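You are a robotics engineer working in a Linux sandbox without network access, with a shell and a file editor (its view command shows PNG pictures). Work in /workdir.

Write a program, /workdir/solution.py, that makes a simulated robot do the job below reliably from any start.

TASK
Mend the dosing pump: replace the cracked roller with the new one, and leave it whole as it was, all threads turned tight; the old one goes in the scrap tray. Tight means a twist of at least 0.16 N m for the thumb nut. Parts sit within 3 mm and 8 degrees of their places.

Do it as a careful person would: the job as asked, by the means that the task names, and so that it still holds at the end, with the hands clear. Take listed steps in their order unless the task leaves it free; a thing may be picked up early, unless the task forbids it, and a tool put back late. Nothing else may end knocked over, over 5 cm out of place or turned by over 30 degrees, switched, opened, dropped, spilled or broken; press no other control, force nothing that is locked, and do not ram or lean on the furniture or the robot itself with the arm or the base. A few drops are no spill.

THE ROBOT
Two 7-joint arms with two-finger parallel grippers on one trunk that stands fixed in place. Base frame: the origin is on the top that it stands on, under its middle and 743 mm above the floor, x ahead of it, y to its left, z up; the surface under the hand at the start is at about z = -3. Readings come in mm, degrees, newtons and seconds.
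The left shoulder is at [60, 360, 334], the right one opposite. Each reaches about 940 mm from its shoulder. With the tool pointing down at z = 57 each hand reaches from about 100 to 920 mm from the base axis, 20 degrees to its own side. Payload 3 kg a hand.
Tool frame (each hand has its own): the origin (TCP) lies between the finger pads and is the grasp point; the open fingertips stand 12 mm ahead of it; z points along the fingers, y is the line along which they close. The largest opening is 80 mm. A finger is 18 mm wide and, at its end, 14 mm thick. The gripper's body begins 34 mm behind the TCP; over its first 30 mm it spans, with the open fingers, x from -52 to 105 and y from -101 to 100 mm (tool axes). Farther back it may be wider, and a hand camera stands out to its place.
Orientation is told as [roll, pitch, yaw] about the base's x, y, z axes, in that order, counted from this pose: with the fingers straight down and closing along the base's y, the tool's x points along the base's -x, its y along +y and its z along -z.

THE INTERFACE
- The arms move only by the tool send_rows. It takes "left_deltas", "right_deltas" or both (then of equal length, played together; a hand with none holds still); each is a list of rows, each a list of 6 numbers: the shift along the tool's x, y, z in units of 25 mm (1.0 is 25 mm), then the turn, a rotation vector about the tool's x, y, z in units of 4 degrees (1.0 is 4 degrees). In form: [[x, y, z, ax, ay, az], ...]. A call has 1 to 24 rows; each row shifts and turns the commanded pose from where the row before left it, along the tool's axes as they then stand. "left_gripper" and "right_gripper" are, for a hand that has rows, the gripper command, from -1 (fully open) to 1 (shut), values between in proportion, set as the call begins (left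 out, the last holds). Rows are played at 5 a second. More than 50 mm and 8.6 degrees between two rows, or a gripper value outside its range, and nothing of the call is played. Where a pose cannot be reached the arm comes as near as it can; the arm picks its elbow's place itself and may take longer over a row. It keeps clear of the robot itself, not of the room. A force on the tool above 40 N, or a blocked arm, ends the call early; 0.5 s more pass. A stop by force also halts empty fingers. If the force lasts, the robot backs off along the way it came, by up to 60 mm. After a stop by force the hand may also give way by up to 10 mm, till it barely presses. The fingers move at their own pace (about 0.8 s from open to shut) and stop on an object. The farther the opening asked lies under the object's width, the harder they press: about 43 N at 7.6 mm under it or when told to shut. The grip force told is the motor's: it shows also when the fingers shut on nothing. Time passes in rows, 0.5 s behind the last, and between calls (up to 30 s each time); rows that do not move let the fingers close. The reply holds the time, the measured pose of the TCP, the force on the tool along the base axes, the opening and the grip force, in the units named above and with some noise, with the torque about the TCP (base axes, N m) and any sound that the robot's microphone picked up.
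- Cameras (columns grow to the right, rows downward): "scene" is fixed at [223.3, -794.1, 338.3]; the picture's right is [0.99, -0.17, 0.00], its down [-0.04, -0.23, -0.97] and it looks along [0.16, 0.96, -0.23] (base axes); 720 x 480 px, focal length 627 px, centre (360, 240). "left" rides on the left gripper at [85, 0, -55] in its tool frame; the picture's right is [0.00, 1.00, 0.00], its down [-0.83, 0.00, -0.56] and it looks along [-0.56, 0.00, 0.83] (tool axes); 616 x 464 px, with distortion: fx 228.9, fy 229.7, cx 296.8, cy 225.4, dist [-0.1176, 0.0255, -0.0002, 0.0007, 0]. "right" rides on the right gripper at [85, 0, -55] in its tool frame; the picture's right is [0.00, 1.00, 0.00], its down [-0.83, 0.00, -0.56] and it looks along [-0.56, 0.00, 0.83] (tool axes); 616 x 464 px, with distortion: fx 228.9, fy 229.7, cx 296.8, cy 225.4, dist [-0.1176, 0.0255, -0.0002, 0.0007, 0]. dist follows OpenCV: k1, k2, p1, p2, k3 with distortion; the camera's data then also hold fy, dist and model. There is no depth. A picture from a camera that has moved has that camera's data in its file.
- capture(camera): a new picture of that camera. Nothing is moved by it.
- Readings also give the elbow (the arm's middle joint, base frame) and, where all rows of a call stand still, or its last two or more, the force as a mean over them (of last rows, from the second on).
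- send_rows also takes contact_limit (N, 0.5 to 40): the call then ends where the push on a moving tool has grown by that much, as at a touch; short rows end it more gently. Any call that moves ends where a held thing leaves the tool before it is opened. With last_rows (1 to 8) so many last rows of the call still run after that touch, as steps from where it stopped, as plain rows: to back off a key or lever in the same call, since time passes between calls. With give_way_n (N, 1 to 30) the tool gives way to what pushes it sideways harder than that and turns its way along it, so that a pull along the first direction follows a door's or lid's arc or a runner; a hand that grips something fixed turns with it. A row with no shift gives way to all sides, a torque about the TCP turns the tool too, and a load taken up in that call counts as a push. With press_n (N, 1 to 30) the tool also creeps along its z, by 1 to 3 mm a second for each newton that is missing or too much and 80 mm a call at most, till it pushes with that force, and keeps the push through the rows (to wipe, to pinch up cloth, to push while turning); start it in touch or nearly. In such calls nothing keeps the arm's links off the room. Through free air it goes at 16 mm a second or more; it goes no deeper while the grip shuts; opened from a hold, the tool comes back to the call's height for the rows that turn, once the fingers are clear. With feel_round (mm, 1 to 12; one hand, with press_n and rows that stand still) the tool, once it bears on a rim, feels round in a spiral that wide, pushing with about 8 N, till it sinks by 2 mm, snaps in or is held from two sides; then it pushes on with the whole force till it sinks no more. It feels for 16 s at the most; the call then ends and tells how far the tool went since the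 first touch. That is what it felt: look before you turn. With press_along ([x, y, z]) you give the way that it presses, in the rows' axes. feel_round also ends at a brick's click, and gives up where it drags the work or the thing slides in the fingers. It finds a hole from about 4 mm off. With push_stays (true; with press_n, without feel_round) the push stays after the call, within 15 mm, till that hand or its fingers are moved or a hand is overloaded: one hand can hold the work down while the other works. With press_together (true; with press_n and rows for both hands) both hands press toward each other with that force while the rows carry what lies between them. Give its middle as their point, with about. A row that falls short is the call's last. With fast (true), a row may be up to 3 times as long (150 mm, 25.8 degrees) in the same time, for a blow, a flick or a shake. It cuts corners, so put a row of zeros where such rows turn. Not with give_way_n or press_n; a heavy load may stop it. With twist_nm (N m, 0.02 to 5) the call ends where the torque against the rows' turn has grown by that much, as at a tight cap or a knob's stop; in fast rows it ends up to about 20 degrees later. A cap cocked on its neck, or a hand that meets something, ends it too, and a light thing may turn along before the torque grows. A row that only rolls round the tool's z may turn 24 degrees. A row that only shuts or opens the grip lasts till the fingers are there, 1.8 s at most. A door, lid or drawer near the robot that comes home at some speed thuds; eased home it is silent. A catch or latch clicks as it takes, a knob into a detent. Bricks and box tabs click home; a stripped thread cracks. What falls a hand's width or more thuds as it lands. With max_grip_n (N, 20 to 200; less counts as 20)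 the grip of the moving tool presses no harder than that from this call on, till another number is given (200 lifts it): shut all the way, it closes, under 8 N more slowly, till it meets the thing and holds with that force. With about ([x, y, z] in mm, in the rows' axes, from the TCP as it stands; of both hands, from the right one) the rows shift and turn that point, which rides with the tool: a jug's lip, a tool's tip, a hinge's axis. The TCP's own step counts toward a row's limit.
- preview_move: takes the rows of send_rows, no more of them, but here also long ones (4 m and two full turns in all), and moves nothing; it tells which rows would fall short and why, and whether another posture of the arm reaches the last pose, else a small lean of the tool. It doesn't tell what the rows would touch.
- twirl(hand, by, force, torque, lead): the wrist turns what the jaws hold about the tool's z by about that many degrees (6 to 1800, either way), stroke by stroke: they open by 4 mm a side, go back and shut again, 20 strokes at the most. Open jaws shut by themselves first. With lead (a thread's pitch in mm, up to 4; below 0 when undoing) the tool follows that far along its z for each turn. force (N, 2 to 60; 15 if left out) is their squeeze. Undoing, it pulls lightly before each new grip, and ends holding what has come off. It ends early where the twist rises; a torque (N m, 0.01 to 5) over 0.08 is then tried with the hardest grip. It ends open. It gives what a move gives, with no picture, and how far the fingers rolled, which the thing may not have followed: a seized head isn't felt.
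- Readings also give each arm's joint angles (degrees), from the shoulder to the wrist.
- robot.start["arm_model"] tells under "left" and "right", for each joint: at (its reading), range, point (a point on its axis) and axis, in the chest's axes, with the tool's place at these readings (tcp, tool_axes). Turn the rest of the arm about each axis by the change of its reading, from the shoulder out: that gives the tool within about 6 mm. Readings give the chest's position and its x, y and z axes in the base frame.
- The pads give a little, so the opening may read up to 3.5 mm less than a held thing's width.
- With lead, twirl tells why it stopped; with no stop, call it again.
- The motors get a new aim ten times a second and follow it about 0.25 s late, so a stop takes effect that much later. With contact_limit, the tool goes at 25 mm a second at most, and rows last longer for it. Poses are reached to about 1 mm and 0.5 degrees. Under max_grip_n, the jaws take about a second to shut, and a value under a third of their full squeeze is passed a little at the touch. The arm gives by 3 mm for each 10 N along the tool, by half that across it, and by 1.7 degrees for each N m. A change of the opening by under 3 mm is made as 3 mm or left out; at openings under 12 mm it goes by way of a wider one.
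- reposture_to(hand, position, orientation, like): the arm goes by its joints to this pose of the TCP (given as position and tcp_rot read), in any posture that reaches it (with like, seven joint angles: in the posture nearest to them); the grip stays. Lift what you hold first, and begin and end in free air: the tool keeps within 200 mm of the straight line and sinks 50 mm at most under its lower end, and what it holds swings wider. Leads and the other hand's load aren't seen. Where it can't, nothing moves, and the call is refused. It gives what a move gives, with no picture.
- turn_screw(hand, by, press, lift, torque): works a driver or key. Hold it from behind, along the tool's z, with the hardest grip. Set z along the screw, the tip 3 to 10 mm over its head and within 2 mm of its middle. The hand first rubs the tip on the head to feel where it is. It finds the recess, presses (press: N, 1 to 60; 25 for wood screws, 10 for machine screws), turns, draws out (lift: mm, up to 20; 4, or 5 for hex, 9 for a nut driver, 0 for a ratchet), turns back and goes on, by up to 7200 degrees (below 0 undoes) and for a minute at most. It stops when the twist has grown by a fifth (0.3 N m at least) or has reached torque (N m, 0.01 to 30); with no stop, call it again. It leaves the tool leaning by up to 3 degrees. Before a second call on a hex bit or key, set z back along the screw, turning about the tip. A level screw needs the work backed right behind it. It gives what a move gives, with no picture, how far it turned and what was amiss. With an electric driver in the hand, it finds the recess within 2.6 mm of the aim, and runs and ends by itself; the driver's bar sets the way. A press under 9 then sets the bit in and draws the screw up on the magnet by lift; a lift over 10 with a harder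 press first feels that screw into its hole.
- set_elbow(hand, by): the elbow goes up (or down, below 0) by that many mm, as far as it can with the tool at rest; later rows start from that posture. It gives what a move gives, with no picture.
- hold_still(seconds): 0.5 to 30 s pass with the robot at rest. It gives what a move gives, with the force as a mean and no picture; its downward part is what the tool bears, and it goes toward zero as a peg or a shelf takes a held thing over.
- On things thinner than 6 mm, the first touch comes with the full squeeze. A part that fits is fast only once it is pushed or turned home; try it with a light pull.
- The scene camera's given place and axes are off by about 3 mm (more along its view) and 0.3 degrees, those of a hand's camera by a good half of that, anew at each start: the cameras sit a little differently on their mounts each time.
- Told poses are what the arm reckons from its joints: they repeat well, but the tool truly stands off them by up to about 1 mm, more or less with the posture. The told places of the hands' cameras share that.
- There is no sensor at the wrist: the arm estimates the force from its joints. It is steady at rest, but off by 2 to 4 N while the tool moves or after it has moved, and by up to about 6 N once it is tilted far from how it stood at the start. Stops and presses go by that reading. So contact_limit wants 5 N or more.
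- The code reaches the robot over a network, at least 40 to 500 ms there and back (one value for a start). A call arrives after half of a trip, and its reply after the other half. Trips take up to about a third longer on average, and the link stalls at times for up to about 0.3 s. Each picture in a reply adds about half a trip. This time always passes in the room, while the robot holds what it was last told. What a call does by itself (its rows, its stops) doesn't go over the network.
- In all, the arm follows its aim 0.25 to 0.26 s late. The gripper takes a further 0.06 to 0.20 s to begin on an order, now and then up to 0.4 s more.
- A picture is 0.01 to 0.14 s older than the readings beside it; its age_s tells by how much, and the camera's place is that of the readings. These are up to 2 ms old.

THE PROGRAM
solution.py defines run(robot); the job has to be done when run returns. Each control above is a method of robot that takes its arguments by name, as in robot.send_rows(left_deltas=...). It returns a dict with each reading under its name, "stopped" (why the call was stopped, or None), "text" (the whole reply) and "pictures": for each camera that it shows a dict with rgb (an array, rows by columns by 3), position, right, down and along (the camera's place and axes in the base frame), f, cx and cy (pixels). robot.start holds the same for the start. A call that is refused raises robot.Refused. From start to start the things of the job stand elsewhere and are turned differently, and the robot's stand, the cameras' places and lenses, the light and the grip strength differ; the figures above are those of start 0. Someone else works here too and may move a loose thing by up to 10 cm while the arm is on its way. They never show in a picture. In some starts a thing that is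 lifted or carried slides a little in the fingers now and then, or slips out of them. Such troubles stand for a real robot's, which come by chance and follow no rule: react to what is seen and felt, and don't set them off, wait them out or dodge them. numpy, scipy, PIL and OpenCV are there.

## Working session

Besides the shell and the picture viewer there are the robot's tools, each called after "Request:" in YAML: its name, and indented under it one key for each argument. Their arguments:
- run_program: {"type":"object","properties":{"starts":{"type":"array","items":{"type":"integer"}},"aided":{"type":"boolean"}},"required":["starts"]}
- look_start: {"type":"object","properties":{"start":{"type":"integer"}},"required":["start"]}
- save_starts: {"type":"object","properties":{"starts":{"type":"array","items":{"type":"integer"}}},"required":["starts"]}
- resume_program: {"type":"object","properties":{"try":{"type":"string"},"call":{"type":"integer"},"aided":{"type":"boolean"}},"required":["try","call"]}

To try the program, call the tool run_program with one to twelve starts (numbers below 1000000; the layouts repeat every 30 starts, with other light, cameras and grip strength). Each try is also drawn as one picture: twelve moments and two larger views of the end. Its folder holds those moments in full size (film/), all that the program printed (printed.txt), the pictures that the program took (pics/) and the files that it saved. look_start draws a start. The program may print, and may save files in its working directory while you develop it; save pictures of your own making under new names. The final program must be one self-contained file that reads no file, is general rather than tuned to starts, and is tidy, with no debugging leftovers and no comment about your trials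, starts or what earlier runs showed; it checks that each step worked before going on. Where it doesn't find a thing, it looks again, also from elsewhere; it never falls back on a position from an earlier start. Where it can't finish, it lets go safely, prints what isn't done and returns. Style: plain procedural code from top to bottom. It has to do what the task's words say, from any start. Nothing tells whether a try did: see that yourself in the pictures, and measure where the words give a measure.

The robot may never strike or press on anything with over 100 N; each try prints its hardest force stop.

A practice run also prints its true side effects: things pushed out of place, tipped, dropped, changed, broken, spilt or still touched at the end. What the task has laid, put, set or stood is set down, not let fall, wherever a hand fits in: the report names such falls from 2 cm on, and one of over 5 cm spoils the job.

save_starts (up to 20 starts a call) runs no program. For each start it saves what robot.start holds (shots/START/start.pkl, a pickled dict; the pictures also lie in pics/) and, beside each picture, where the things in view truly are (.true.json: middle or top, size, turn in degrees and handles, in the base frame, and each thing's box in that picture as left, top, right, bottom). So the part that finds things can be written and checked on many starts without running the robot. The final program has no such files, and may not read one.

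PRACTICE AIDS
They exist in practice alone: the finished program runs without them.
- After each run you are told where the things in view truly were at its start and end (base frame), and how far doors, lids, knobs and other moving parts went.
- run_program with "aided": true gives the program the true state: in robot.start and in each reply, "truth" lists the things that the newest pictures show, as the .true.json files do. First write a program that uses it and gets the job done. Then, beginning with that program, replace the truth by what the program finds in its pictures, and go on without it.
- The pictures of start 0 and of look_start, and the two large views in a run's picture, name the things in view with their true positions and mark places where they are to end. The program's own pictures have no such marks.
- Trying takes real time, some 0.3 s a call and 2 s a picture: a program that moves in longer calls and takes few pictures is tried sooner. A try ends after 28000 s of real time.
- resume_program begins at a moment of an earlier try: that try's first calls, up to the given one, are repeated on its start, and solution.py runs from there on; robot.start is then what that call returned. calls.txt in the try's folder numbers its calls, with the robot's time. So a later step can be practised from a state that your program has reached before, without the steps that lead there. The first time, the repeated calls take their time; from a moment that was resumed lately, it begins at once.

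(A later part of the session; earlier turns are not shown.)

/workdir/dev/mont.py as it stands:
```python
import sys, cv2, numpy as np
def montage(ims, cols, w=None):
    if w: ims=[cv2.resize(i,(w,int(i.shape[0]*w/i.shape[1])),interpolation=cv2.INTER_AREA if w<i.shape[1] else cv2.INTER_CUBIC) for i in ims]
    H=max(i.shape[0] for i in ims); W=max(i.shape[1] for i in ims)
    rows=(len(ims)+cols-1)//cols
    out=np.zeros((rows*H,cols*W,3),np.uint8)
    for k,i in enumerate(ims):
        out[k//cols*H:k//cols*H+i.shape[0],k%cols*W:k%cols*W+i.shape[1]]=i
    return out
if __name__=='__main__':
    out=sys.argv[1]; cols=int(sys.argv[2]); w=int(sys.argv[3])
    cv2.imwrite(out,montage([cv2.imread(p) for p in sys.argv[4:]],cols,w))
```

View /workdir/dev/m.png

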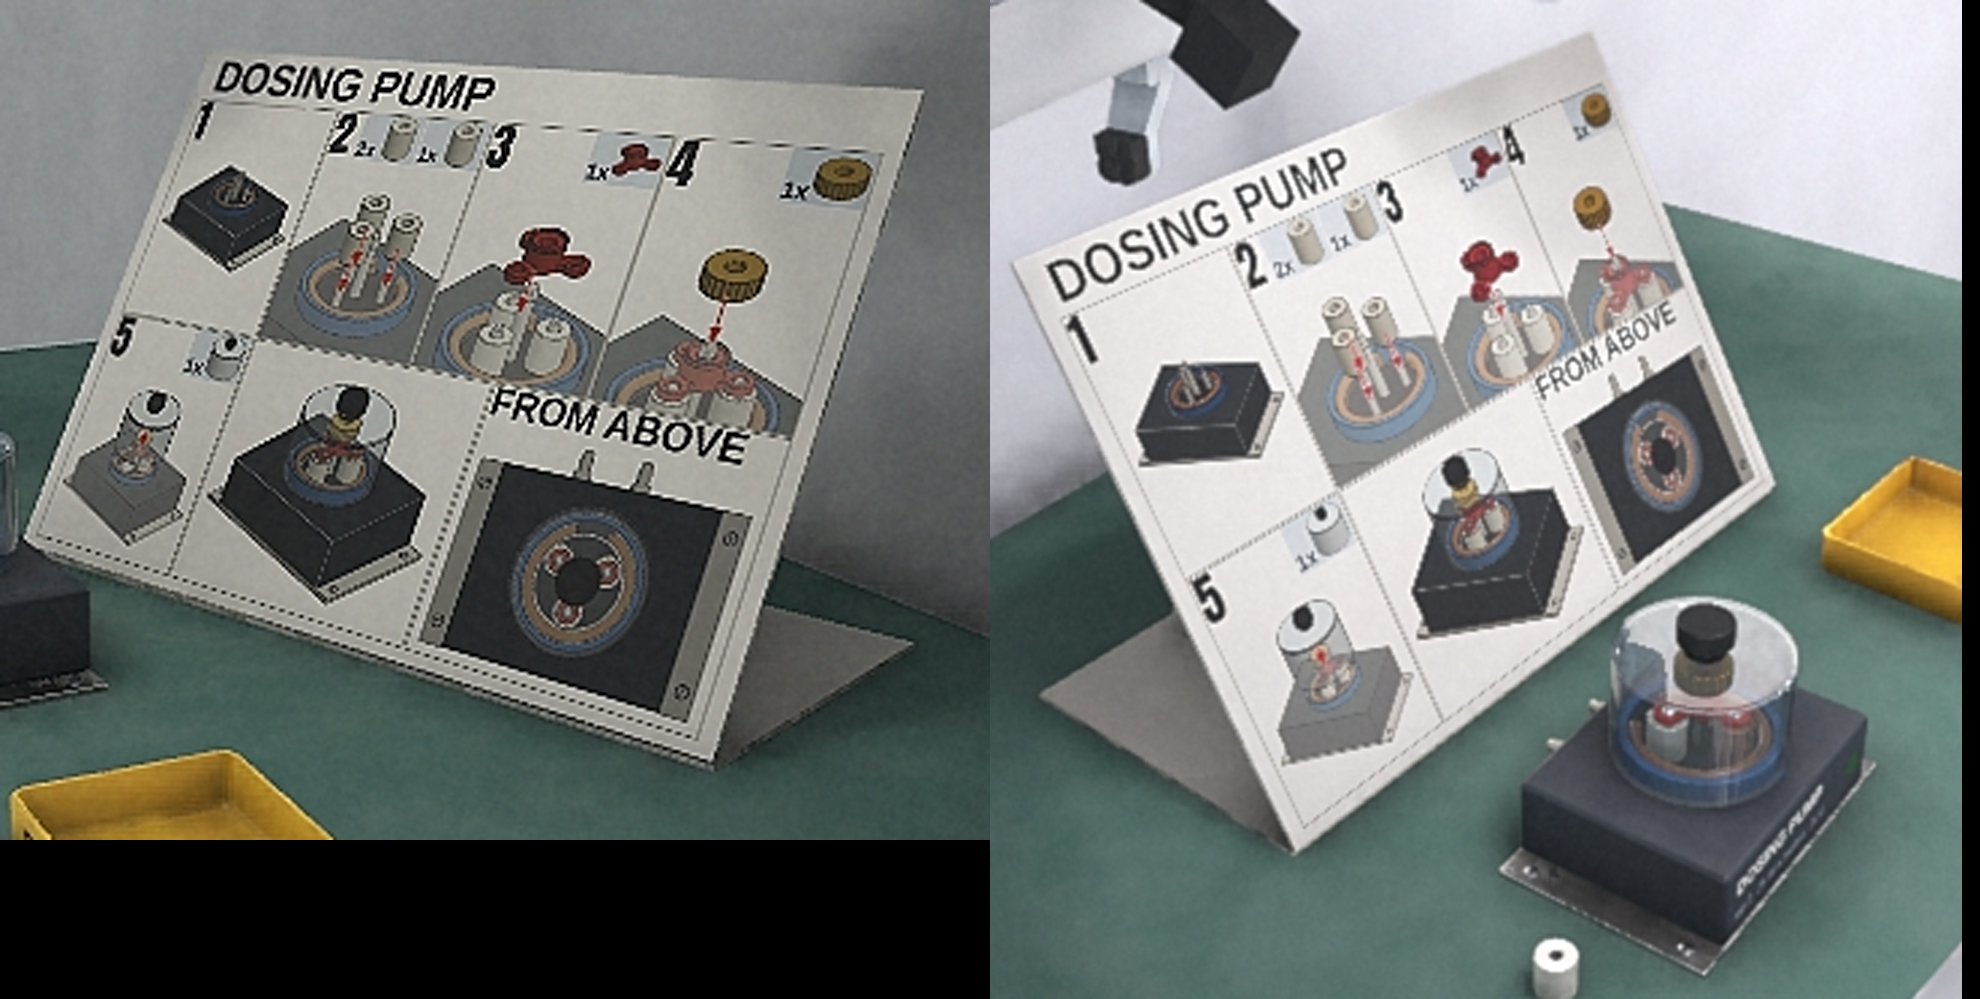

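```bash
cd /workdir; python3 - <<'E'
import json,glob,pickle
for s in range(40):
    T={}
    for c in ['scene','left','right']:
        for t in json.load(open(f'shots/{s}/pics/000_{c}.true.json'))['things']:
            T[t['name']]=t
    d=pickle.load(open(f'shots/{s}/start.pkl','rb'))
    g=lambda n,k='centre': T[n][k] if n in T else None
    import numpy as np
    cr=np.array(g('cracked roller'))-np.array(g('thumb nut')) if 'cracked roller' in T else None
    print(s,'nut',g('thumb nut'),g('pump cover','yaw'),g('thumb nut','yaw'),g('pump cover','size'),'cr',cr[:2] if cr is not None else None,'new',g('new roller'),g('new roller','tilt'),'tray',g('scrap tray'),'leaf',g('leaflet'),g('leaflet','yaw'))
for s in range(0,40,3):
    d=pickle.load(open(f'shots/{s}/start.pkl','rb'))
    print(s,d['left_position'],d['left_tcp_rot'],d['right_position'],d['right_tcp_rot'],d['pictures']['left']['f'],d['pictures']['left']['cx'],d['pictures']['left']['dist'],d['pictures']['left']['rgb'].shape,d['pictures']['scene']['position'], d['chest position'])
E
python3 dev/mont.py dev/m.png 4 480 $(for i in 12 13 14 15 16 17 18 19 20 21 22 23 24 25 26 27; do echo shots/$i/pics/000_scene.png; done)
```

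```text
0 nut [362.0, 101.0, 93.0] -94.0 -94.0 [90.0, 90.0, 78.0] cr [-18.   1.] new [164.0, 62.0, 8.0] 0 tray [341.0, -178.0, 10.0] leaf [631.0, 137.0, 132.0] -78.0
1 nut [367.0, 90.0, 86.0] -92.0 -92.0 [86.0, 86.0, 75.0] cr [-18.   0.] new [257.0, 141.0, 6.0] 0 tray None leaf [670.0, 36.0, 119.0] -102.0
2 nut [309.0, 25.0, 86.0] -95.0 -95.0 [86.0, 86.0, 75.0] cr [-18.   2.] new [392.0, 70.0, 4.0] 90 tray [282.0, -253.0, 8.0] leaf [549.0, 52.0, 121.0] -84.0
3 nut [324.0, 55.0, 95.0] -97.0 -97.0 [92.0, 92.0, 80.0] cr [-19.   2.] new [371.0, 185.0, 8.0] 0 tray None leaf [584.0, 52.0, 141.0] -113.0
4 nut [338.0, 65.0, 86.0] -88.0 -88.0 [90.0, 90.0, 78.0] cr [-18.  -1.] new [398.0, 304.0, 1.0] 0 tray [347.0, -215.0, 5.0] leaf [627.0, 100.0, 118.0] -107.0
5 nut [320.0, 12.0, 88.0] -96.0 -96.0 [86.0, 86.0, 75.0] cr [-18.   2.] new [329.0, 138.0, 7.0] 0 tray [289.0, -266.0, 10.0] leaf [533.0, -97.0, 130.0] -100.0
6 nut [332.0, 105.0, 84.0] -97.0 -97.0 [86.0, 86.0, 75.0] cr [-18.   2.] new [274.0, 348.0, 3.0] 0 tray None leaf [544.0, -25.0, 127.0] -111.0
7 nut [282.0, 62.0, 86.0] -85.0 -85.0 [87.0, 87.0, 75.0] cr [-18.  -1.] new [236.0, 335.0, 5.0] 0 tray None leaf [550.0, 40.0, 132.0] -65.0
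8 nut [328.0, 111.0, 88.0] -92.0 -92.0 [88.0, 88.0, 76.0] cr [-19.   1.] new [459.0, 396.0, 5.0] 0 tray [317.0, -169.0, 8.0] leaf [567.0, 134.0, 128.0] -86.0
9 nut [375.0, 73.0, 86.0] -93.0 -93.0 [89.0, 89.0, 77.0] cr [-18.   1.] new [462.0, -73.0, 3.0] 0 tray [359.0, -207.0, 5.0] leaf [651.0, -73.0, 118.0] -103.0
10 nut [363.0, -27.0, 82.0] -86.0 -86.0 [86.0, 86.0, 74.0] cr [-18.  -2.] new None None tray [381.0, -307.0, 5.0] leaf [577.0, -89.0, 132.0] -86.0
11 nut [284.0, 96.0, 88.0] -92.0 -92.0 [86.0, 86.0, 74.0] cr [-17.   0.] new [401.0, 151.0, 8.0] 0 tray None leaf [590.0, 22.0, 122.0] -77.0
12 nut [274.0, 118.0, 86.0] -87.0 -87.0 [86.0, 86.0, 75.0] cr [-18.  -1.] new [147.0, 118.0, 5.0] 0 tray None leaf [559.0, 53.0, 127.0] -69.0
13 nut [358.0, 134.0, 88.0] -93.0 -93.0 [87.0, 87.0, 75.0] cr [-18.   1.] new [216.0, 103.0, 7.0] 0 tray [342.0, -146.0, 10.0] leaf [696.0, 114.0, 126.0] -94.0
14 nut [343.0, -1.0, 93.0] -96.0 -96.0 [92.0, 92.0, 80.0] cr [-19.   2.] new [362.0, 312.0, 7.0] 0 tray [312.0, -279.0, 10.0] leaf [568.0, 26.0, 130.0] -113.0
15 nut [317.0, 59.0, 91.0] -93.0 -93.0 [92.0, 92.0, 79.0] cr [-19.   1.] new [267.0, -36.0, 7.0] 18 tray [305.0, -221.0, 7.0] leaf [582.0, 125.0, 137.0] -82.0
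16 nut [306.0, -18.0, 95.0] -94.0 -94.0 [91.0, 91.0, 78.0] cr [-18.   1.] new [214.0, 145.0, 10.0] 0 tray [286.0, -297.0, 13.0] leaf [559.0, -160.0, 137.0] -106.0
17 nut [343.0, 115.0, 91.0] -96.0 -96.0 [89.0, 89.0, 77.0] cr [-18.   2.] new [265.0, 188.0, 8.0] 0 tray None leaf [614.0, 165.0, 127.0] -116.0
18 nut [252.0, 132.0, 83.0] -83.0 -83.0 [87.0, 87.0, 75.0] cr [-18.  -2.] new [214.0, 258.0, 1.0] 0 tray None leaf [475.0, 160.0, 117.0] -86.0
19 nut [363.0, 14.0, 89.0] -83.0 -83.0 [92.0, 92.0, 80.0] cr [-18.  -2.] new [287.0, 298.0, 3.0] 0 tray [396.0, -264.0, 6.0] leaf [613.0, -20.0, 128.0] -72.0
20 nut [311.0, 141.0, 84.0] -89.0 -89.0 [86.0, 86.0, 75.0] cr [-17.   0.] new [325.0, 277.0, 4.0] 0 tray None leaf [591.0, 88.0, 137.0] -77.0
21 nut [337.0, -9.0, 88.0] -84.0 -84.0 [90.0, 90.0, 78.0] cr [-18.  -2.] new [357.0, 271.0, 4.0] 0 tray [364.0, -288.0, 6.0] leaf [616.0, 0.0, 136.0] -94.0
22 nut [355.0, 137.0, 89.0] -89.0 -89.0 [88.0, 88.0, 76.0] cr [-18.  -1.] new [194.0, 64.0, 7.0] 0 tray [358.0, -143.0, 9.0] leaf [622.0, 40.0, 134.0] -96.0
23 nut [357.0, 51.0, 87.0] -89.0 -89.0 [88.0, 88.0, 76.0] cr [-18.   0.] new [236.0, 189.0, 4.0] 0 tray [363.0, -229.0, 7.0] leaf [646.0, 179.0, 123.0] -82.0
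24 nut [327.0, 82.0, 92.0] -88.0 -88.0 [87.0, 87.0, 76.0] cr [-18.  -1.] new [430.0, 99.0, 10.0] 0 tray None leaf [599.0, -22.0, 138.0] -80.0
25 nut [305.0, 97.0, 89.0] -92.0 -92.0 [89.0, 89.0, 77.0] cr [-18.   0.] new [400.0, 166.0, 6.0] 0 tray [296.0, -183.0, 9.0] leaf [553.0, 25.0, 133.0] -99.0
26 nut [300.0, 75.0, 88.0] -92.0 -92.0 [90.0, 90.0, 78.0] cr None new [332.0, 253.0, 4.0] 0 tray [287.0, -205.0, 6.0] leaf [502.0, 71.0, 134.0] -86.0
27 nut [313.0, 111.0, 86.0] -89.0 -89.0 [89.0, 89.0, 77.0] cr [-18.   0.] new [388.0, 2.0, 3.0] 0 tray [317.0, -169.0, 6.0] leaf [565.0, 94.0, 123.0] -94.0
28 nut [262.0, -46.0, 95.0] -97.0 -97.0 [92.0, 92.0, 80.0] cr [-19.   2.] new None None tray [228.0, -324.0, 12.0] leaf [492.0, -176.0, 132.0] -83.0
29 nut [271.0, 97.0, 91.0] -86.0 -86.0 [91.0, 91.0, 79.0] cr [-19.  -2.] new [335.0, -75.0, 6.0] 0 tray None leaf [550.0, 179.0, 119.0] -65.0
30 nut [362.0, 101.0, 93.0] -94.0 -94.0 [90.0, 90.0, 78.0] cr [-18.   1.] new [164.0, 63.0, 8.0] 0 tray [341.0, -178.0, 10.0] leaf [631.0, 137.0, 132.0] -78.0
31 nut [367.0, 90.0, 86.0] -92.0 -92.0 [86.0, 86.0, 75.0] cr [-18.   0.] new [257.0, 141.0, 6.0] 0 tray [356.0, -190.0, 9.0] leaf [670.0, 36.0, 119.0] -102.0
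32 nut [309.0, 25.0, 86.0] -95.0 -95.0 [86.0, 86.0, 75.0] cr None new [392.0, 70.0, 4.0] 90 tray [282.0, -253.0, 8.0] leaf [549.0, 52.0, 121.0] -84.0
33 nut [324.0, 55.0, 95.0] -97.0 -97.0 [92.0, 92.0, 80.0] cr [-19.   2.] new [371.0, 185.0, 8.0] 0 tray None leaf [584.0, 52.0, 141.0] -113.0
34 nut [338.0, 65.0, 86.0] -88.0 -88.0 [90.0, 90.0, 78.0] cr [-18.  -1.] new [398.0, 304.0, 1.0] 0 tray None leaf [627.0, 101.0, 118.0] -107.0
35 nut [320.0, 12.0, 88.0] -96.0 -96.0 [86.0, 86.0, 75.0] cr [-18.   2.] new [328.0, 138.0, 7.0] 0 tray None leaf [533.0, -97.0, 130.0] -100.0
36 nut [332.0, 105.0, 84.0] -97.0 -97.0 [86.0, 86.0, 75.0] cr [-18.   2.] new [274.0, 348.0, 3.0] 0 tray [298.0, -173.0, 6.0] leaf [544.0, -25.0, 127.0] -111.0
37 nut [282.0, 62.0, 86.0] -85.0 -85.0 [87.0, 87.0, 75.0] cr [-18.  -1.] new [236.0, 335.0, 5.0] 0 tray [307.0, -217.0, 8.0] leaf [550.0, 40.0, 132.0] -65.0
38 nut [328.0, 111.0, 88.0] -92.0 -92.0 [88.0, 88.0, 76.0] cr [-19.   1.] new [459.0, 396.0, 5.0] 0 tray None leaf [567.0, 134.0, 128.0] -86.0
39 nut [375.0, 73.0, 86.0] -93.0 -93.0 [89.0, 89.0, 77.0] cr [-18.   1.] new [462.0, -73.0, 3.0] 0 tray [359.0, -207.0, 5.0] leaf [651.0, -73.0, 118.0] -103.0
0 [477.9, 306.4, 381.9] [0.0, -0.1, -0.1] [552.9, -126.8, 358.9] [0.0, 0.1, 0.0] 228.9 296.8 [-0.1176  0.0255 -0.0002  0.0007  0.    ] (464, 616, 3) [ 223.3 -794.1  338.3] [-0.1, 0.0, 333.8]
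3 [436.9, 291.5, 386.8] [0.0, 0.0, 0.0] [619.9, -229.4, 342.5] [0.0, 0.0, 0.0] 228.9 296.8 [-0.1176  0.0255 -0.0002  0.0007  0.    ] (464, 616, 3) [159.  553.5 788.2] [-0.1, -0.0, 334.0]
6 [419.7, 328.0, 373.5] [0.0, -0.1, 0.1] [592.4, -43.4, 353.6] [0.1, -0.1, -0.1] 228.9 296.8 [-0.1176  0.0255 -0.0002  0.0007  0.    ] (464, 616, 3) [  93.  1265.1  519.1] [0.1, -0.1, 334.2]
9 [541.2, 239.2, 335.9] [-0.1, -0.1, 0.0] [542.5, -237.6, 308.5] [0.0, 0.1, -0.1] 228.9 296.8 [-0.1176  0.0255 -0.0002  0.0007  0.    ] (464, 616, 3) [256.5 640.5 637.1] [-0.1, 0.1, 334.0]
12 [411.4, 307.1, 380.6] [-0.1, 0.0, 0.1] [600.1, -95.2, 353.8] [0.0, 0.0, -0.1] 228.9 296.8 [-0.1176  0.0255 -0.0002  0.0007  0.    ] (464, 616, 3) [-427.3  418.6  522.7] [-0.1, -0.1, 334.0]
15 [585.0, 227.1, 396.9] [0.0, 0.0, 0.0] [477.0, -199.7, 395.2] [0.0, 0.0, 0.0] 228.9 296.8 [-0.1176  0.0255 -0.0002  0.0007  0.    ] (464, 616, 3) [ 133.5 -664.3  729.6] [-0.3, -0.1, 334.0]
18 [388.8, 403.6, 386.8] [-0.1, -0.1, 0.1] [622.1, 37.7, 320.1] [0.0, -0.1, -0.1] 228.9 296.8 [-0.1176  0.0255 -0.0002  0.0007  0.    ] (464, 616, 3) [8.000e-01 1.367e+02 9.610e+02] [-0.0, 0.1, 333.9]
21 [526.1, 270.8, 375.1] [0.0, -0.1, 0.0] [509.7, -179.1, 311.4] [0.0, 0.0, 0.0] 228.9 296.8 [-0.1176  0.0255 -0.0002  0.0007  0.    ] (464, 616, 3) [160.6 640.8 700.6] [-0.1, 0.1, 333.9]
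24 [430.7, 289.6, 401.8] [-0.2, -0.1, 0.1] [671.5, -171.7, 389.5] [0.0, 0.0, 0.1] 228.9 296.8 [-0.1176  0.0255 -0.0002  0.0007  0.    ] (464, 616, 3) [ 196.8 -676.1  662.7] [0.0, 0.0, 334.1]
27 [453.0, 329.5, 319.7] [0.1, 0.0, 0.0] [563.3, -193.0, 356.8] [0.0, 0.0, 0.1] 228.9 296.8 [-0.1176  0.0255 -0.0002  0.0007  0.    ] (464, 616, 3) [124.6 689.7 696. ] [0.0, 0.1, 333.9]
30 [509.5, 358.5, 409.6] [0.0, 0.0, 0.1] [550.5, -164.1, 359.7] [0.0, 0.0, 0.1] 228.9 296.8 [-0.1176  0.0255 -0.0002  0.0007  0.    ] (464, 616, 3) [ 276.  -811.   346.8] [-0.0, -0.1, 334.0]
33 [567.4, 286.5, 362.5] [0.0, 0.0, 0.1] [628.5, -244.0, 331.0] [0.0, 0.0, 0.0] 228.9 296.8 [-0.1176  0.0255 -0.0002  0.0007  0.    ] (464, 616, 3) [420.9 812.1 421.9] [-0.0, -0.1, 334.0]
36 [429.8, 322.6, 378.2] [0.1, 0.2, -0.2] [515.5, -90.9, 363.3] [0.0, 0.0, 0.0] 228.9 296.8 [-0.1176  0.0255 -0.0002  0.0007  0.    ] (464, 616, 3) [ 56.9 780.1 674.3] [0.1, 0.0, 334.0]
39 [605.9, 288.0, 319.5] [0.0, 0.0, 0.1] [523.9, -276.5, 375.5] [0.1, 0.0, -0.2] 228.9 296.8 [-0.1176  0.0255 -0.0002  0.0007  0.    ] (464, 616, 3) [ 80.3 652.3 664.5] [0.2, 0.1, 333.9]
```

View /workdir/dev/m.png

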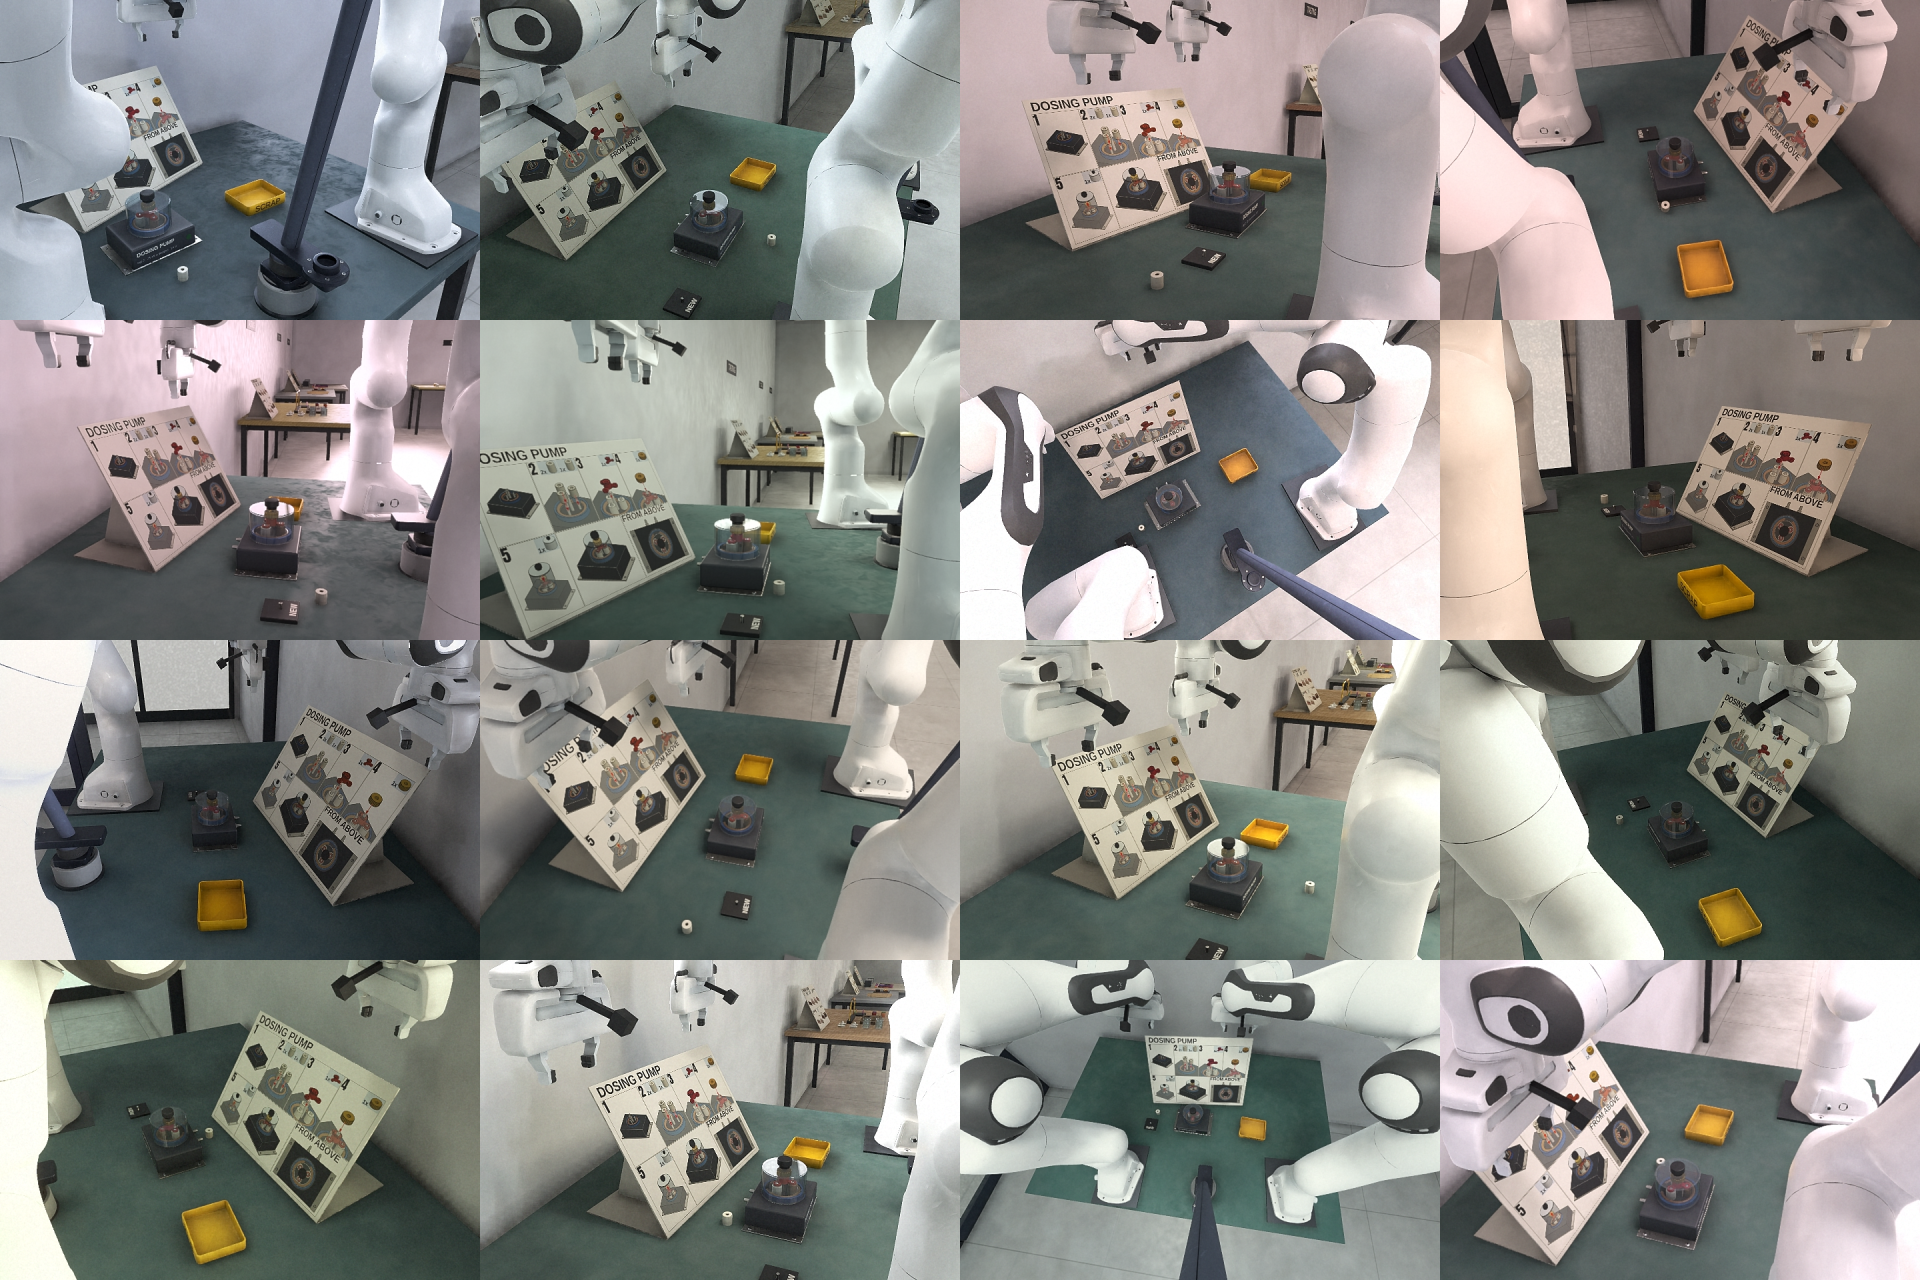

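```bash
cd /workdir; cat > dev/lib0.py <<'E'
import numpy as np, cv2, pickle
from scipy.spatial.transform import Rotation as Rot
R0=np.diag([-1.,1.,-1.])
def rot(yaw=0,pitch=0,roll=0):
    return Rot.from_euler('xyz',[roll,pitch,yaw],degrees=True).as_matrix()@R0
class G: pass
g=G()
def pose(hand='left'):
    r=g.last
    a=r[hand+'_tcp_rot']
    return np.array(r[hand+'_position'],float), rot(a[2],a[1],a[0])
def note(r):
    g.last=r
    return r
def rows_to(p0,Ra,p1,Rb,step=40,turn=8):
    rv=Rot.from_matrix(Ra.T@Rb).as_rotvec(degrees=True)
    n=int(max(1,np.ceil(np.linalg.norm(p1-p0)/step),np.ceil(np.linalg.norm(rv)/turn)))
    rows=[];R=Ra
    for i in range(n):
        rows.append([float(v) for v in np.r_[R.T@(p1-p0)/n/25,rv/n/4]])
        R=R@Rot.from_rotvec(rv/n,degrees=True).as_matrix()
    return rows
def move(p,R=None,hand='left',step=40,turn=8,grip=None,**kw):
    p0,Ra=pose(hand)
    if R is None: R=Ra
    rows=rows_to(p0,Ra,np.array(p,float),R,step,turn)
    while rows:
        a={hand+'_deltas':rows[:24]}; rows=rows[24:]
        if grip is not None: a[hand+'_gripper']=grip
        r=note(g.robot.send_rows(**a,**kw))
        if r['stopped']: break
    p1,Rb=pose(hand)
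    print('move',hand,np.round(p,1),'err',np.round(p1-p,1),np.round(Rot.from_matrix(Rb@R.T).as_rotvec(degrees=True),1),'F',r[hand+'_contact_force'],'w',r[hand+'_width'],r[hand+'_gripper_force'],r['stopped'],'t',r['clock'],list(r.get('pictures',{})))
    return r
def grip(width,hand='left',**kw):
    r=note(g.robot.send_rows(**{hand+'_deltas':[[0]*6],hand+'_gripper':float(np.clip(1-width/40,-1,1))},**kw))
    print('grip',width,'->',r[hand+'_width'],r[hand+'_gripper_force'],r[hand+'_position'],r[hand+'_contact_force'],r[hand+'_ft_torque'],r['stopped'])
    return r
def snap(name,cam='left'):
    r=note(g.robot.capture(camera=cam))
    pickle.dump(r,open(name+'.pkl','wb'))
    return r
def truth(name,r=None):
    r=r or g.robot.start
    t=r['truth']
    if isinstance(t,dict): t=t['things']
    return [x for x in t if x['name']==name]
def extra(r):
    for l in r['text'].split('\n'):
        if not l.startswith(('left_','right_','chest','clock')): print('   |',l)
E
cat dev/lib0.py > solution.py; cat >> solution.py <<'E'
def run(robot):
    g.robot=robot; note(robot.start)
    print(type(robot.start['truth']), robot.start['truth'])
    print([m for m in dir(robot) if not m.startswith('_')])
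    c=np.array(truth('thumb nut')[0]['centre'])
    r=move([400,-450,380],hand='right')
    print(r['text']); print(r.keys())
    move([330,150,330],rot(0))
    r=snap('a0'); print(r['text']); print(r.keys())
    move([c[0],c[1],230],rot(0)); snap('a1')
    move([c[0],c[1],160],rot(0)); snap('a2')
    move([c[0]+60,c[1],170],rot(0)); snap('a3')
    move([c[0],c[1],160],rot(90)); snap('a4')
    print(g.last['left_joint angles'])
    move([c[0],c[1],160],rot(0))
    move([c[0],c[1],160],rot(-90)); snap('a5')
    print(g.last['left_joint angles'])
    move([c[0],c[1],160],rot(0))
    move([c[0],c[1],119],rot(0),step=10); snap('a6')
    grip(0,max_grip_n=20); snap('a7')
    move([c[0],c[1],125],rot(0),step=1,contact_limit=20)
    move([c[0],c[1],220],rot(0),step=10); snap('a8')
    move([c[0]-30,c[1]-150,220],rot(0),step=20)
    r=move([c[0]-30,c[1]-150,60],rot(0),step=10,contact_limit=6); extra(r)
    grip(80); snap('a9')
    move([c[0]-30,c[1]-150,180],rot(0))
    move([c[0],c[1],180],rot(0)); snap('b0')
    move([c[0],c[1],125],rot(0)); snap('b1')
    move([c[0]+50,c[1],125],rot(0)); snap('b2')
    move([c[0],c[1],125],rot(0))
    move([c[0],c[1],95],rot(0),step=10); snap('b3')
    snap('s','scene')
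E
```

```text
(no output)
```

Request:
run_program:
  starts: [0]
  aided: true

```text
start 0: the program crashed; ended at 6 s after 3 calls; force stops 0; side effects: none; picture: runs/003_start0/film.png
truly, at the start (base frame, mm): new roller middle [164.0, 62.0, 8.0], turned -17.0 degrees; pump roller middle [370.0, 84.0, 61.0], turned -94.0 degrees; pump roller middle [373.0, 116.0, 61.0], turned -94.0 degrees; rotor plate middle [358.0, 101.0, 79.0], turned -94.0 degrees; thumb nut middle [362.0, 101.0, 93.0], turned -94.0 degrees; pump cover middle [362.0, 101.0, 86.0], turned -94.0 degrees; cracked roller middle [344.0, 102.0, 61.0], turned -94.0 degrees; scrap top [341.0, -178.0, 1.0], turned -97.0 degrees; leaflet middle [631.0, 137.0, 132.0], turned -78.0 degrees; scrap tray middle [341.0, -178.0, 10.0], turned -97.0 degrees
truly, at the end (base frame, mm): new roller middle [164.0, 62.0, 8.0], turned -17.0 degrees; pump roller middle [370.0, 84.0, 61.0], turned -94.0 degrees; pump roller middle [373.0, 116.0, 61.0], turned -94.0 degrees; rotor plate middle [358.0, 101.0, 79.0], turned -94.0 degrees; thumb nut middle [362.0, 101.0, 93.0], turned -94.0 degrees; pump cover middle [362.0, 101.0, 86.0], turned -94.0 degrees; cracked roller middle [344.0, 102.0, 61.0], turned -94.0 degrees; scrap top [341.0, -178.0, 1.0], turned -97.0 degrees; leaflet middle [631.0, 137.0, 132.0], turned -78.0 degrees
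0, 102.0, 61.0], 'size': [20.0, 20.0, 22.0], 'yaw': -94.0, 'tilt': 0, 'foot_top_z': [50.0, 72.0]}, {'name': 'scrap', 'top': [341.0, -178.0, 1.0], 'size': [110.0, 91.0], 'yaw': -97.0}, {'name': 'leaflet', 'centre': [631.0, 137.0, 132.0], 'size': [427.0, 196.0, 270.0], 'yaw': -78.0, 'tilt': 0, 'foot_top_z': [-3.0, 267.0]}, {'name': 'scrap tray', 'centre': [341.0, -178.0, 10.0], 'size': [116.0, 97.0, 26.0], 'yaw': -97.0, 'tilt': 0, 'foot_top_z': [-3.0, 24.0]}]
['Refused', 'start']
move right [ 400 -450  380] err [0.4 0.7 0.2] [0. 0. 0.] F [0.1, 1.2, 1.7] w 80.0 0.0 None t 3.3 []
clock: 3.3
left_position: [477.9, 306.5, 381.8]
left_tcp_rot: [0.0, -0.1, -0.1]
left_contact_force: [-0.3, -0.7, 0.0]
left_ft_torque: [0.01, -0.1, -0.13]
left_width: 80.0
left_gripper_force: 0.0
left_joint angles: [2.1, -24.2, 4.7, 136.1, 2.0, 67.9, 5.5]
left_elbow: [5.1, 355.0, 656.1]
right_position: [400.4, -449.3, 380.2]
right_tcp_rot: [0.0, 0.1, 0.0]
right_contact_force: [0.1, 1.2, 1.7]
right_ft_torque: [-0.15, 0.12, 0.01]
right_width: 80.0
right_gripper_force: 0.0
right_joint angles: [3.8, -38.7, -15.6, 146.2, -10.2, 71.8, -5.2]
right_elbow: [-74.0, -391.1, 630.1]
right joints allow a turn about the tool's z of: [190.0, -250.0]
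chest position: [-0.1, 0.0, 333.8]
chest axes: [[1.0, 0.0, 0.0], [0.0, 1.0, 0.0], [0.0, 0.0, 1.0]]
dict_keys(['stopped', 'text', 'clock', 'left_position', 'left_tcp_rot', 'left_contact_force', 'left_ft_torque', 'left_width', 'left_gripper_force', 'left_joint angles', 'left_elbow', 'right_position', 'right_tcp_rot', 'right_contact_force', 'right_ft_torque', 'right_width', 'right_gripper_force', 'right_joint angles', 'right_elbow', "right joints allow a turn about the tool's z of", 'chest position', 'chest axes', 'truth', 'pictures'])
move left [330 150 330] err [-0.2  0.3 -0.6] [ 0.2 -0.3  0. ] F [1.6, -1.3, -0.3] w 80.0 0.1 None t 5.4 []
taken
dict_keys(['stopped', 'text', 'taken', 'truth', 'pictures'])
Traceback (most recent call last):
  File "solution.py", line 60, in run
    move([c[0],c[1],230],rot(0)); snap('a1')
    ~~~~^^^^^^^^^^^^^^^^^^^^^^^^
  File "solution.py", line 24, in move
    p0,Ra=pose(hand)
          ~~~~^^^^^^
  File "solution.py", line 10, in pose
    a=r[hand+'_tcp_rot']
      ~^^^^^^^^^^^^^^^^^
KeyError: 'left_tcp_rot'
```

```bash
cd /workdir; python3 - <<'E'
s=open('solution.py').read()
l=open('dev/lib0.py').read()
old="""    r=note(g.robot.capture(camera=cam))
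    pickle.dump(r,open(name+'.pkl','wb'))"""
new="""    r=g.robot.capture(camera=cam)
    r=dict(g.last,pictures=r['pictures'],truth=r.get('truth'))
    pickle.dump(r,open(name+'.pkl','wb'))"""
open('solution.py','w').write(s.replace(old,new).replace("    print(type(robot.start['truth']), robot.start['truth'])\n","").replace("print(r['text']); print(r.keys())","pass"))
open('dev/lib0.py','w').write(l.replace(old,new))
E
```

```text
(no output)
```

Request:
run_program:
  starts: [0]
  aided: true

```text
start 0: the program ran to its end; ended at 60 s after 37 calls; force stops 0; side effects: none; picture: runs/004_start0/film.png
truly, at the start (base frame, mm): new roller middle [164.0, 62.0, 8.0], turned -17.0 degrees; pump roller middle [370.0, 84.0, 61.0], turned -94.0 degrees; pump roller middle [373.0, 116.0, 61.0], turned -94.0 degrees; rotor plate middle [358.0, 101.0, 79.0], turned -94.0 degrees; thumb nut middle [362.0, 101.0, 93.0], turned -94.0 degrees; pump cover middle [362.0, 101.0, 86.0], turned -94.0 degrees; cracked roller middle [344.0, 102.0, 61.0], turned -94.0 degrees; scrap top [341.0, -178.0, 1.0], turned -97.0 degrees; leaflet middle [631.0, 137.0, 132.0], turned -78.0 degrees; scrap tray middle [341.0, -178.0, 10.0], turned -97.0 degrees
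truly, at the end (base frame, mm): new roller middle [164.0, 62.0, 8.0], turned -17.0 degrees; pump roller middle [370.0, 84.0, 61.0], turned -94.0 degrees; pump roller middle [373.0, 116.0, 61.0], turned -94.0 degrees; rotor plate middle [358.0, 101.0, 79.0], turned -94.0 degrees; thumb nut middle [362.0, 101.0, 93.0], turned -94.0 degrees; pump cover middle [264.0, -72.0, 43.0], turned -23.0 degrees; cracked roller middle [344.0, 102.0, 61.0], turned -94.0 degrees; scrap top [342.0, -181.0, 1.0], turned -97.0 degrees; leaflet middle [631.0, 137.0, 132.0], turned -78.0 degrees; scrap tray middle [342.0, -181.0, 10.0], turned -97.0 degrees
. 230.] err [-0.5 -0.9  1.5] [-0.2  0.4 -0.1] F [-0.2, -0.8, -1.4] w 80.0 0.1 None t 7.4 []
move left [362. 101. 160.] err [ 0.9  0.  -0.7] [ 0.2 -0.2 -0.1] F [-1.2, -0.2, 0.0] w 80.0 0.1 None t 9.2 []
move left [422. 101. 170.] err [ 0.1  1.  -0.3] [-0.2  0.4  0.4] F [-2.1, -0.9, -0.5] w 80.0 0.0 None t 11.2 []
move left [362. 101. 160.] err [-0.1 -0.1  0. ] [-0.1 -0.1  0. ] F [-1.4, -1.3, -0.6] w 80.0 0.0 None t 15.1 []
[-11.1, -10.9, 54.7, 156.1, 17.4, 31.3, 118.2]
move left [362. 101. 160.] err [ 0.  -0.5  0. ] [ 0.1 -0.3 -0.2] F [-2.3, -2.4, -0.2] w 80.0 0.0 None t 19.0 []
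move left [362. 101. 160.] err [-0.1 -0.3  0. ] [ 0.1 -0.1 -0.1] F [1.1, -0.4, -0.2] w 80.0 0.1 None t 22.3 []
[12.6, -7.5, 29.4, 156.3, 7.0, 30.5, -54.3]
move left [362. 101. 160.] err [-0.6 -0.2  0.8] [0.1 0.  0.2] F [0.1, -1.3, 1.4] w 80.0 0.0 None t 26.2 []
move left [362. 101. 119.] err [-0.1 -0.7  0. ] [-0.3  0.2  0.1] F [-1.3, -1.9, 3.3] w 80.0 0.1 None t 28.1 []
grip 0 -> 28.1 21.4 [361.6, 100.2, 118.9] [-2.1, -0.7, 5.0] [0.03, 0.13, 0.01] None
move left [362. 101. 125.] err [ 0.9  0.3 -0.1] [0.  0.  0.1] F [-0.6, -2.2, 0.3] w 28.1 20.6 None t 35.3 []
move left [362. 101. 220.] err [-0.1  0.3 -0.5] [0.  0.1 0. ] F [0.1, 0.3, -2.0] w 28.1 20.6 None t 38.2 []
move left [332. -49. 220.] err [-0.1 -0.2  1.9] [-0.1  0.1  0. ] F [-1.6, -1.3, -1.8] w 28.1 21.0 None t 41.2 []
move left [332. -49.  60.] err [ 0.4  0.1 68.4] [-0.  -0.1 -0.2] F [1.9, -2.1, 1.0] w 5.7 0.0 stopped in row 10 (left hand): the held thing left the tool; the commanded pose is now the measured one t 46.1 []
   | left joints allow a turn about the tool's z of: [310.0, -50.0]
   | stopped in row 10 (left hand): the held thing left the tool; the commanded pose is now the measured one
grip 80 -> 79.6 0.1 [332.4, -48.8, 128.2] [2.0, -1.8, 0.8] [0.01, 0.12, -0.14] None
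move left [332. -49. 180.] err [-0.1 -0.1  0.4] [-0.2  0.1  0.1] F [-0.9, -1.7, -0.8] w 79.6 0.2 None t 50.0 []
move left [362. 101. 180.] err [0.1 0.4 0.3] [0. 0. 0.] F [-0.7, -0.4, -1.0] w 79.6 0.1 None t 51.7 []
move left [362. 101. 125.] err [ 0.7 -0.2 -0.2] [ 0.3  0.1 -0. ] F [-0.7, 0.7, 1.8] w 79.6 0.0 None t 53.6 []
move left [412. 101. 125.] err [-0.2  0.5 -0.3] [-0.2  0.2  0. ] F [-2.1, -0.6, -0.8] w 79.6 0.1 None t 55.4 []
move left [362. 101. 125.] err [ 0.  -0.4  0. ] [ 0.  -0.6  0. ] F [0.8, -0.4, -0.3] w 79.6 0.1 None t 57.2 []
move left [362. 101.  95.] err [-1.2  0.1  0.1] [ 0.2  0.1 -0. ] F [-1.2, -0.7, 1.2] w 79.6 0.1 None t 58.9 []
```

```bash
cd /workdir; ls runs/004_start0 runs/004_start0/pics runs/004_start0/film; cat runs/004_start0/calls.txt | head -50; cat > dev/show.py <<'E'
import sys,pickle,cv2,numpy as np
sys.path.insert(0,'/workdir/dev')
from mont import montage
d=sys.argv[1]; cols=int(sys.argv[2]); sc=float(sys.argv[3]); crop=None
names=sys.argv[4:]
if ',' in names[0]:
    crop=[int(v) for v in names[0].split(',')]; names=names[1:]
ims=[]
for n in names:
    r=pickle.load(open(f'{d}/{n}.pkl','rb'))
    im=list(r['pictures'].values())[0]['rgb'][...,::-1].copy()
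    if crop: im=im[crop[1]:crop[3],crop[0]:crop[2]]
    im=cv2.resize(im,None,fx=sc,fy=sc,interpolation=cv2.INTER_CUBIC)
    cv2.putText(im,n,(5,20),0,0.7,(0,255,255),2)
    ims.append(im)
cv2.imwrite('/workdir/dev/m.png',montage(ims,cols))
E
python3 dev/show.py runs/004_start0 3 1 a0 a1 a2 a3 a4 a5 a6 a7 a8
```

```text
runs/004_start0:
a0.pkl
a1.pkl
a2.pkl
a3.pkl
a4.pkl
a5.pkl
a6.pkl
a7.pkl
a8.pkl
a9.pkl
b0.pkl
b1.pkl
b2.pkl
b3.pkl
calls.txt
film
film.png
pics
printed.txt
s.pkl
solution.py

runs/004_start0/film:
00_0s.png
01_5s.png
02_11s.png
03_19s.png
04_26s.png
05_32s.png
06_38s.png
07_46s.png
08_52s.png
09_57s.png
10_60s.png
11_60s.png

runs/004_start0/pics:
000_left.json
000_left.png
000_right.json
000_right.png
000_scene.json
000_scene.png
004_left.json
004_left.png
006_left.json
006_left.png
008_left.json
008_left.png
011_left.json
011_left.png
013_left.json
013_left.png
017_left.json
017_left.png
021_left.json
021_left.png
024_left.json
024_left.png
028_left.json
028_left.png
033_left.json
033_left.png
037_left.json
037_left.png
039_left.json
039_left.png
041_left.json
041_left.png
045_left.json
045_left.png
046_scene.json
046_scene.png
1 3.3 s send_rows
2 5.4 s send_rows
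3 5.8 s capture
4 7.4 s send_rows
5 7.8 s capture
6 9.2 s send_rows
7 9.6 s capture
8 11.2 s send_rows
9 11.6 s capture
10 15.1 s send_rows
11 15.5 s capture
12 19.0 s send_rows
13 22.3 s send_rows
14 22.7 s capture
15 26.2 s send_rows
16 28.1 s send_rows
17 28.4 s capture
18 32.4 s send_rows
19 32.8 s capture
20 35.3 s send_rows
21 38.2 s send_rows
22 38.5 s capture
23 41.2 s send_rows
24 46.1 s send_rows
25 48.1 s send_rows
26 48.6 s capture
27 50.0 s send_rows
28 51.7 s send_rows
29 52.1 s capture
30 53.6 s send_rows
31 53.9 s capture
32 55.4 s send_rows
33 55.8 s capture
34 57.2 s send_rows
35 58.9 s send_rows
36 59.3 s capture
37 59.9 s capture
```

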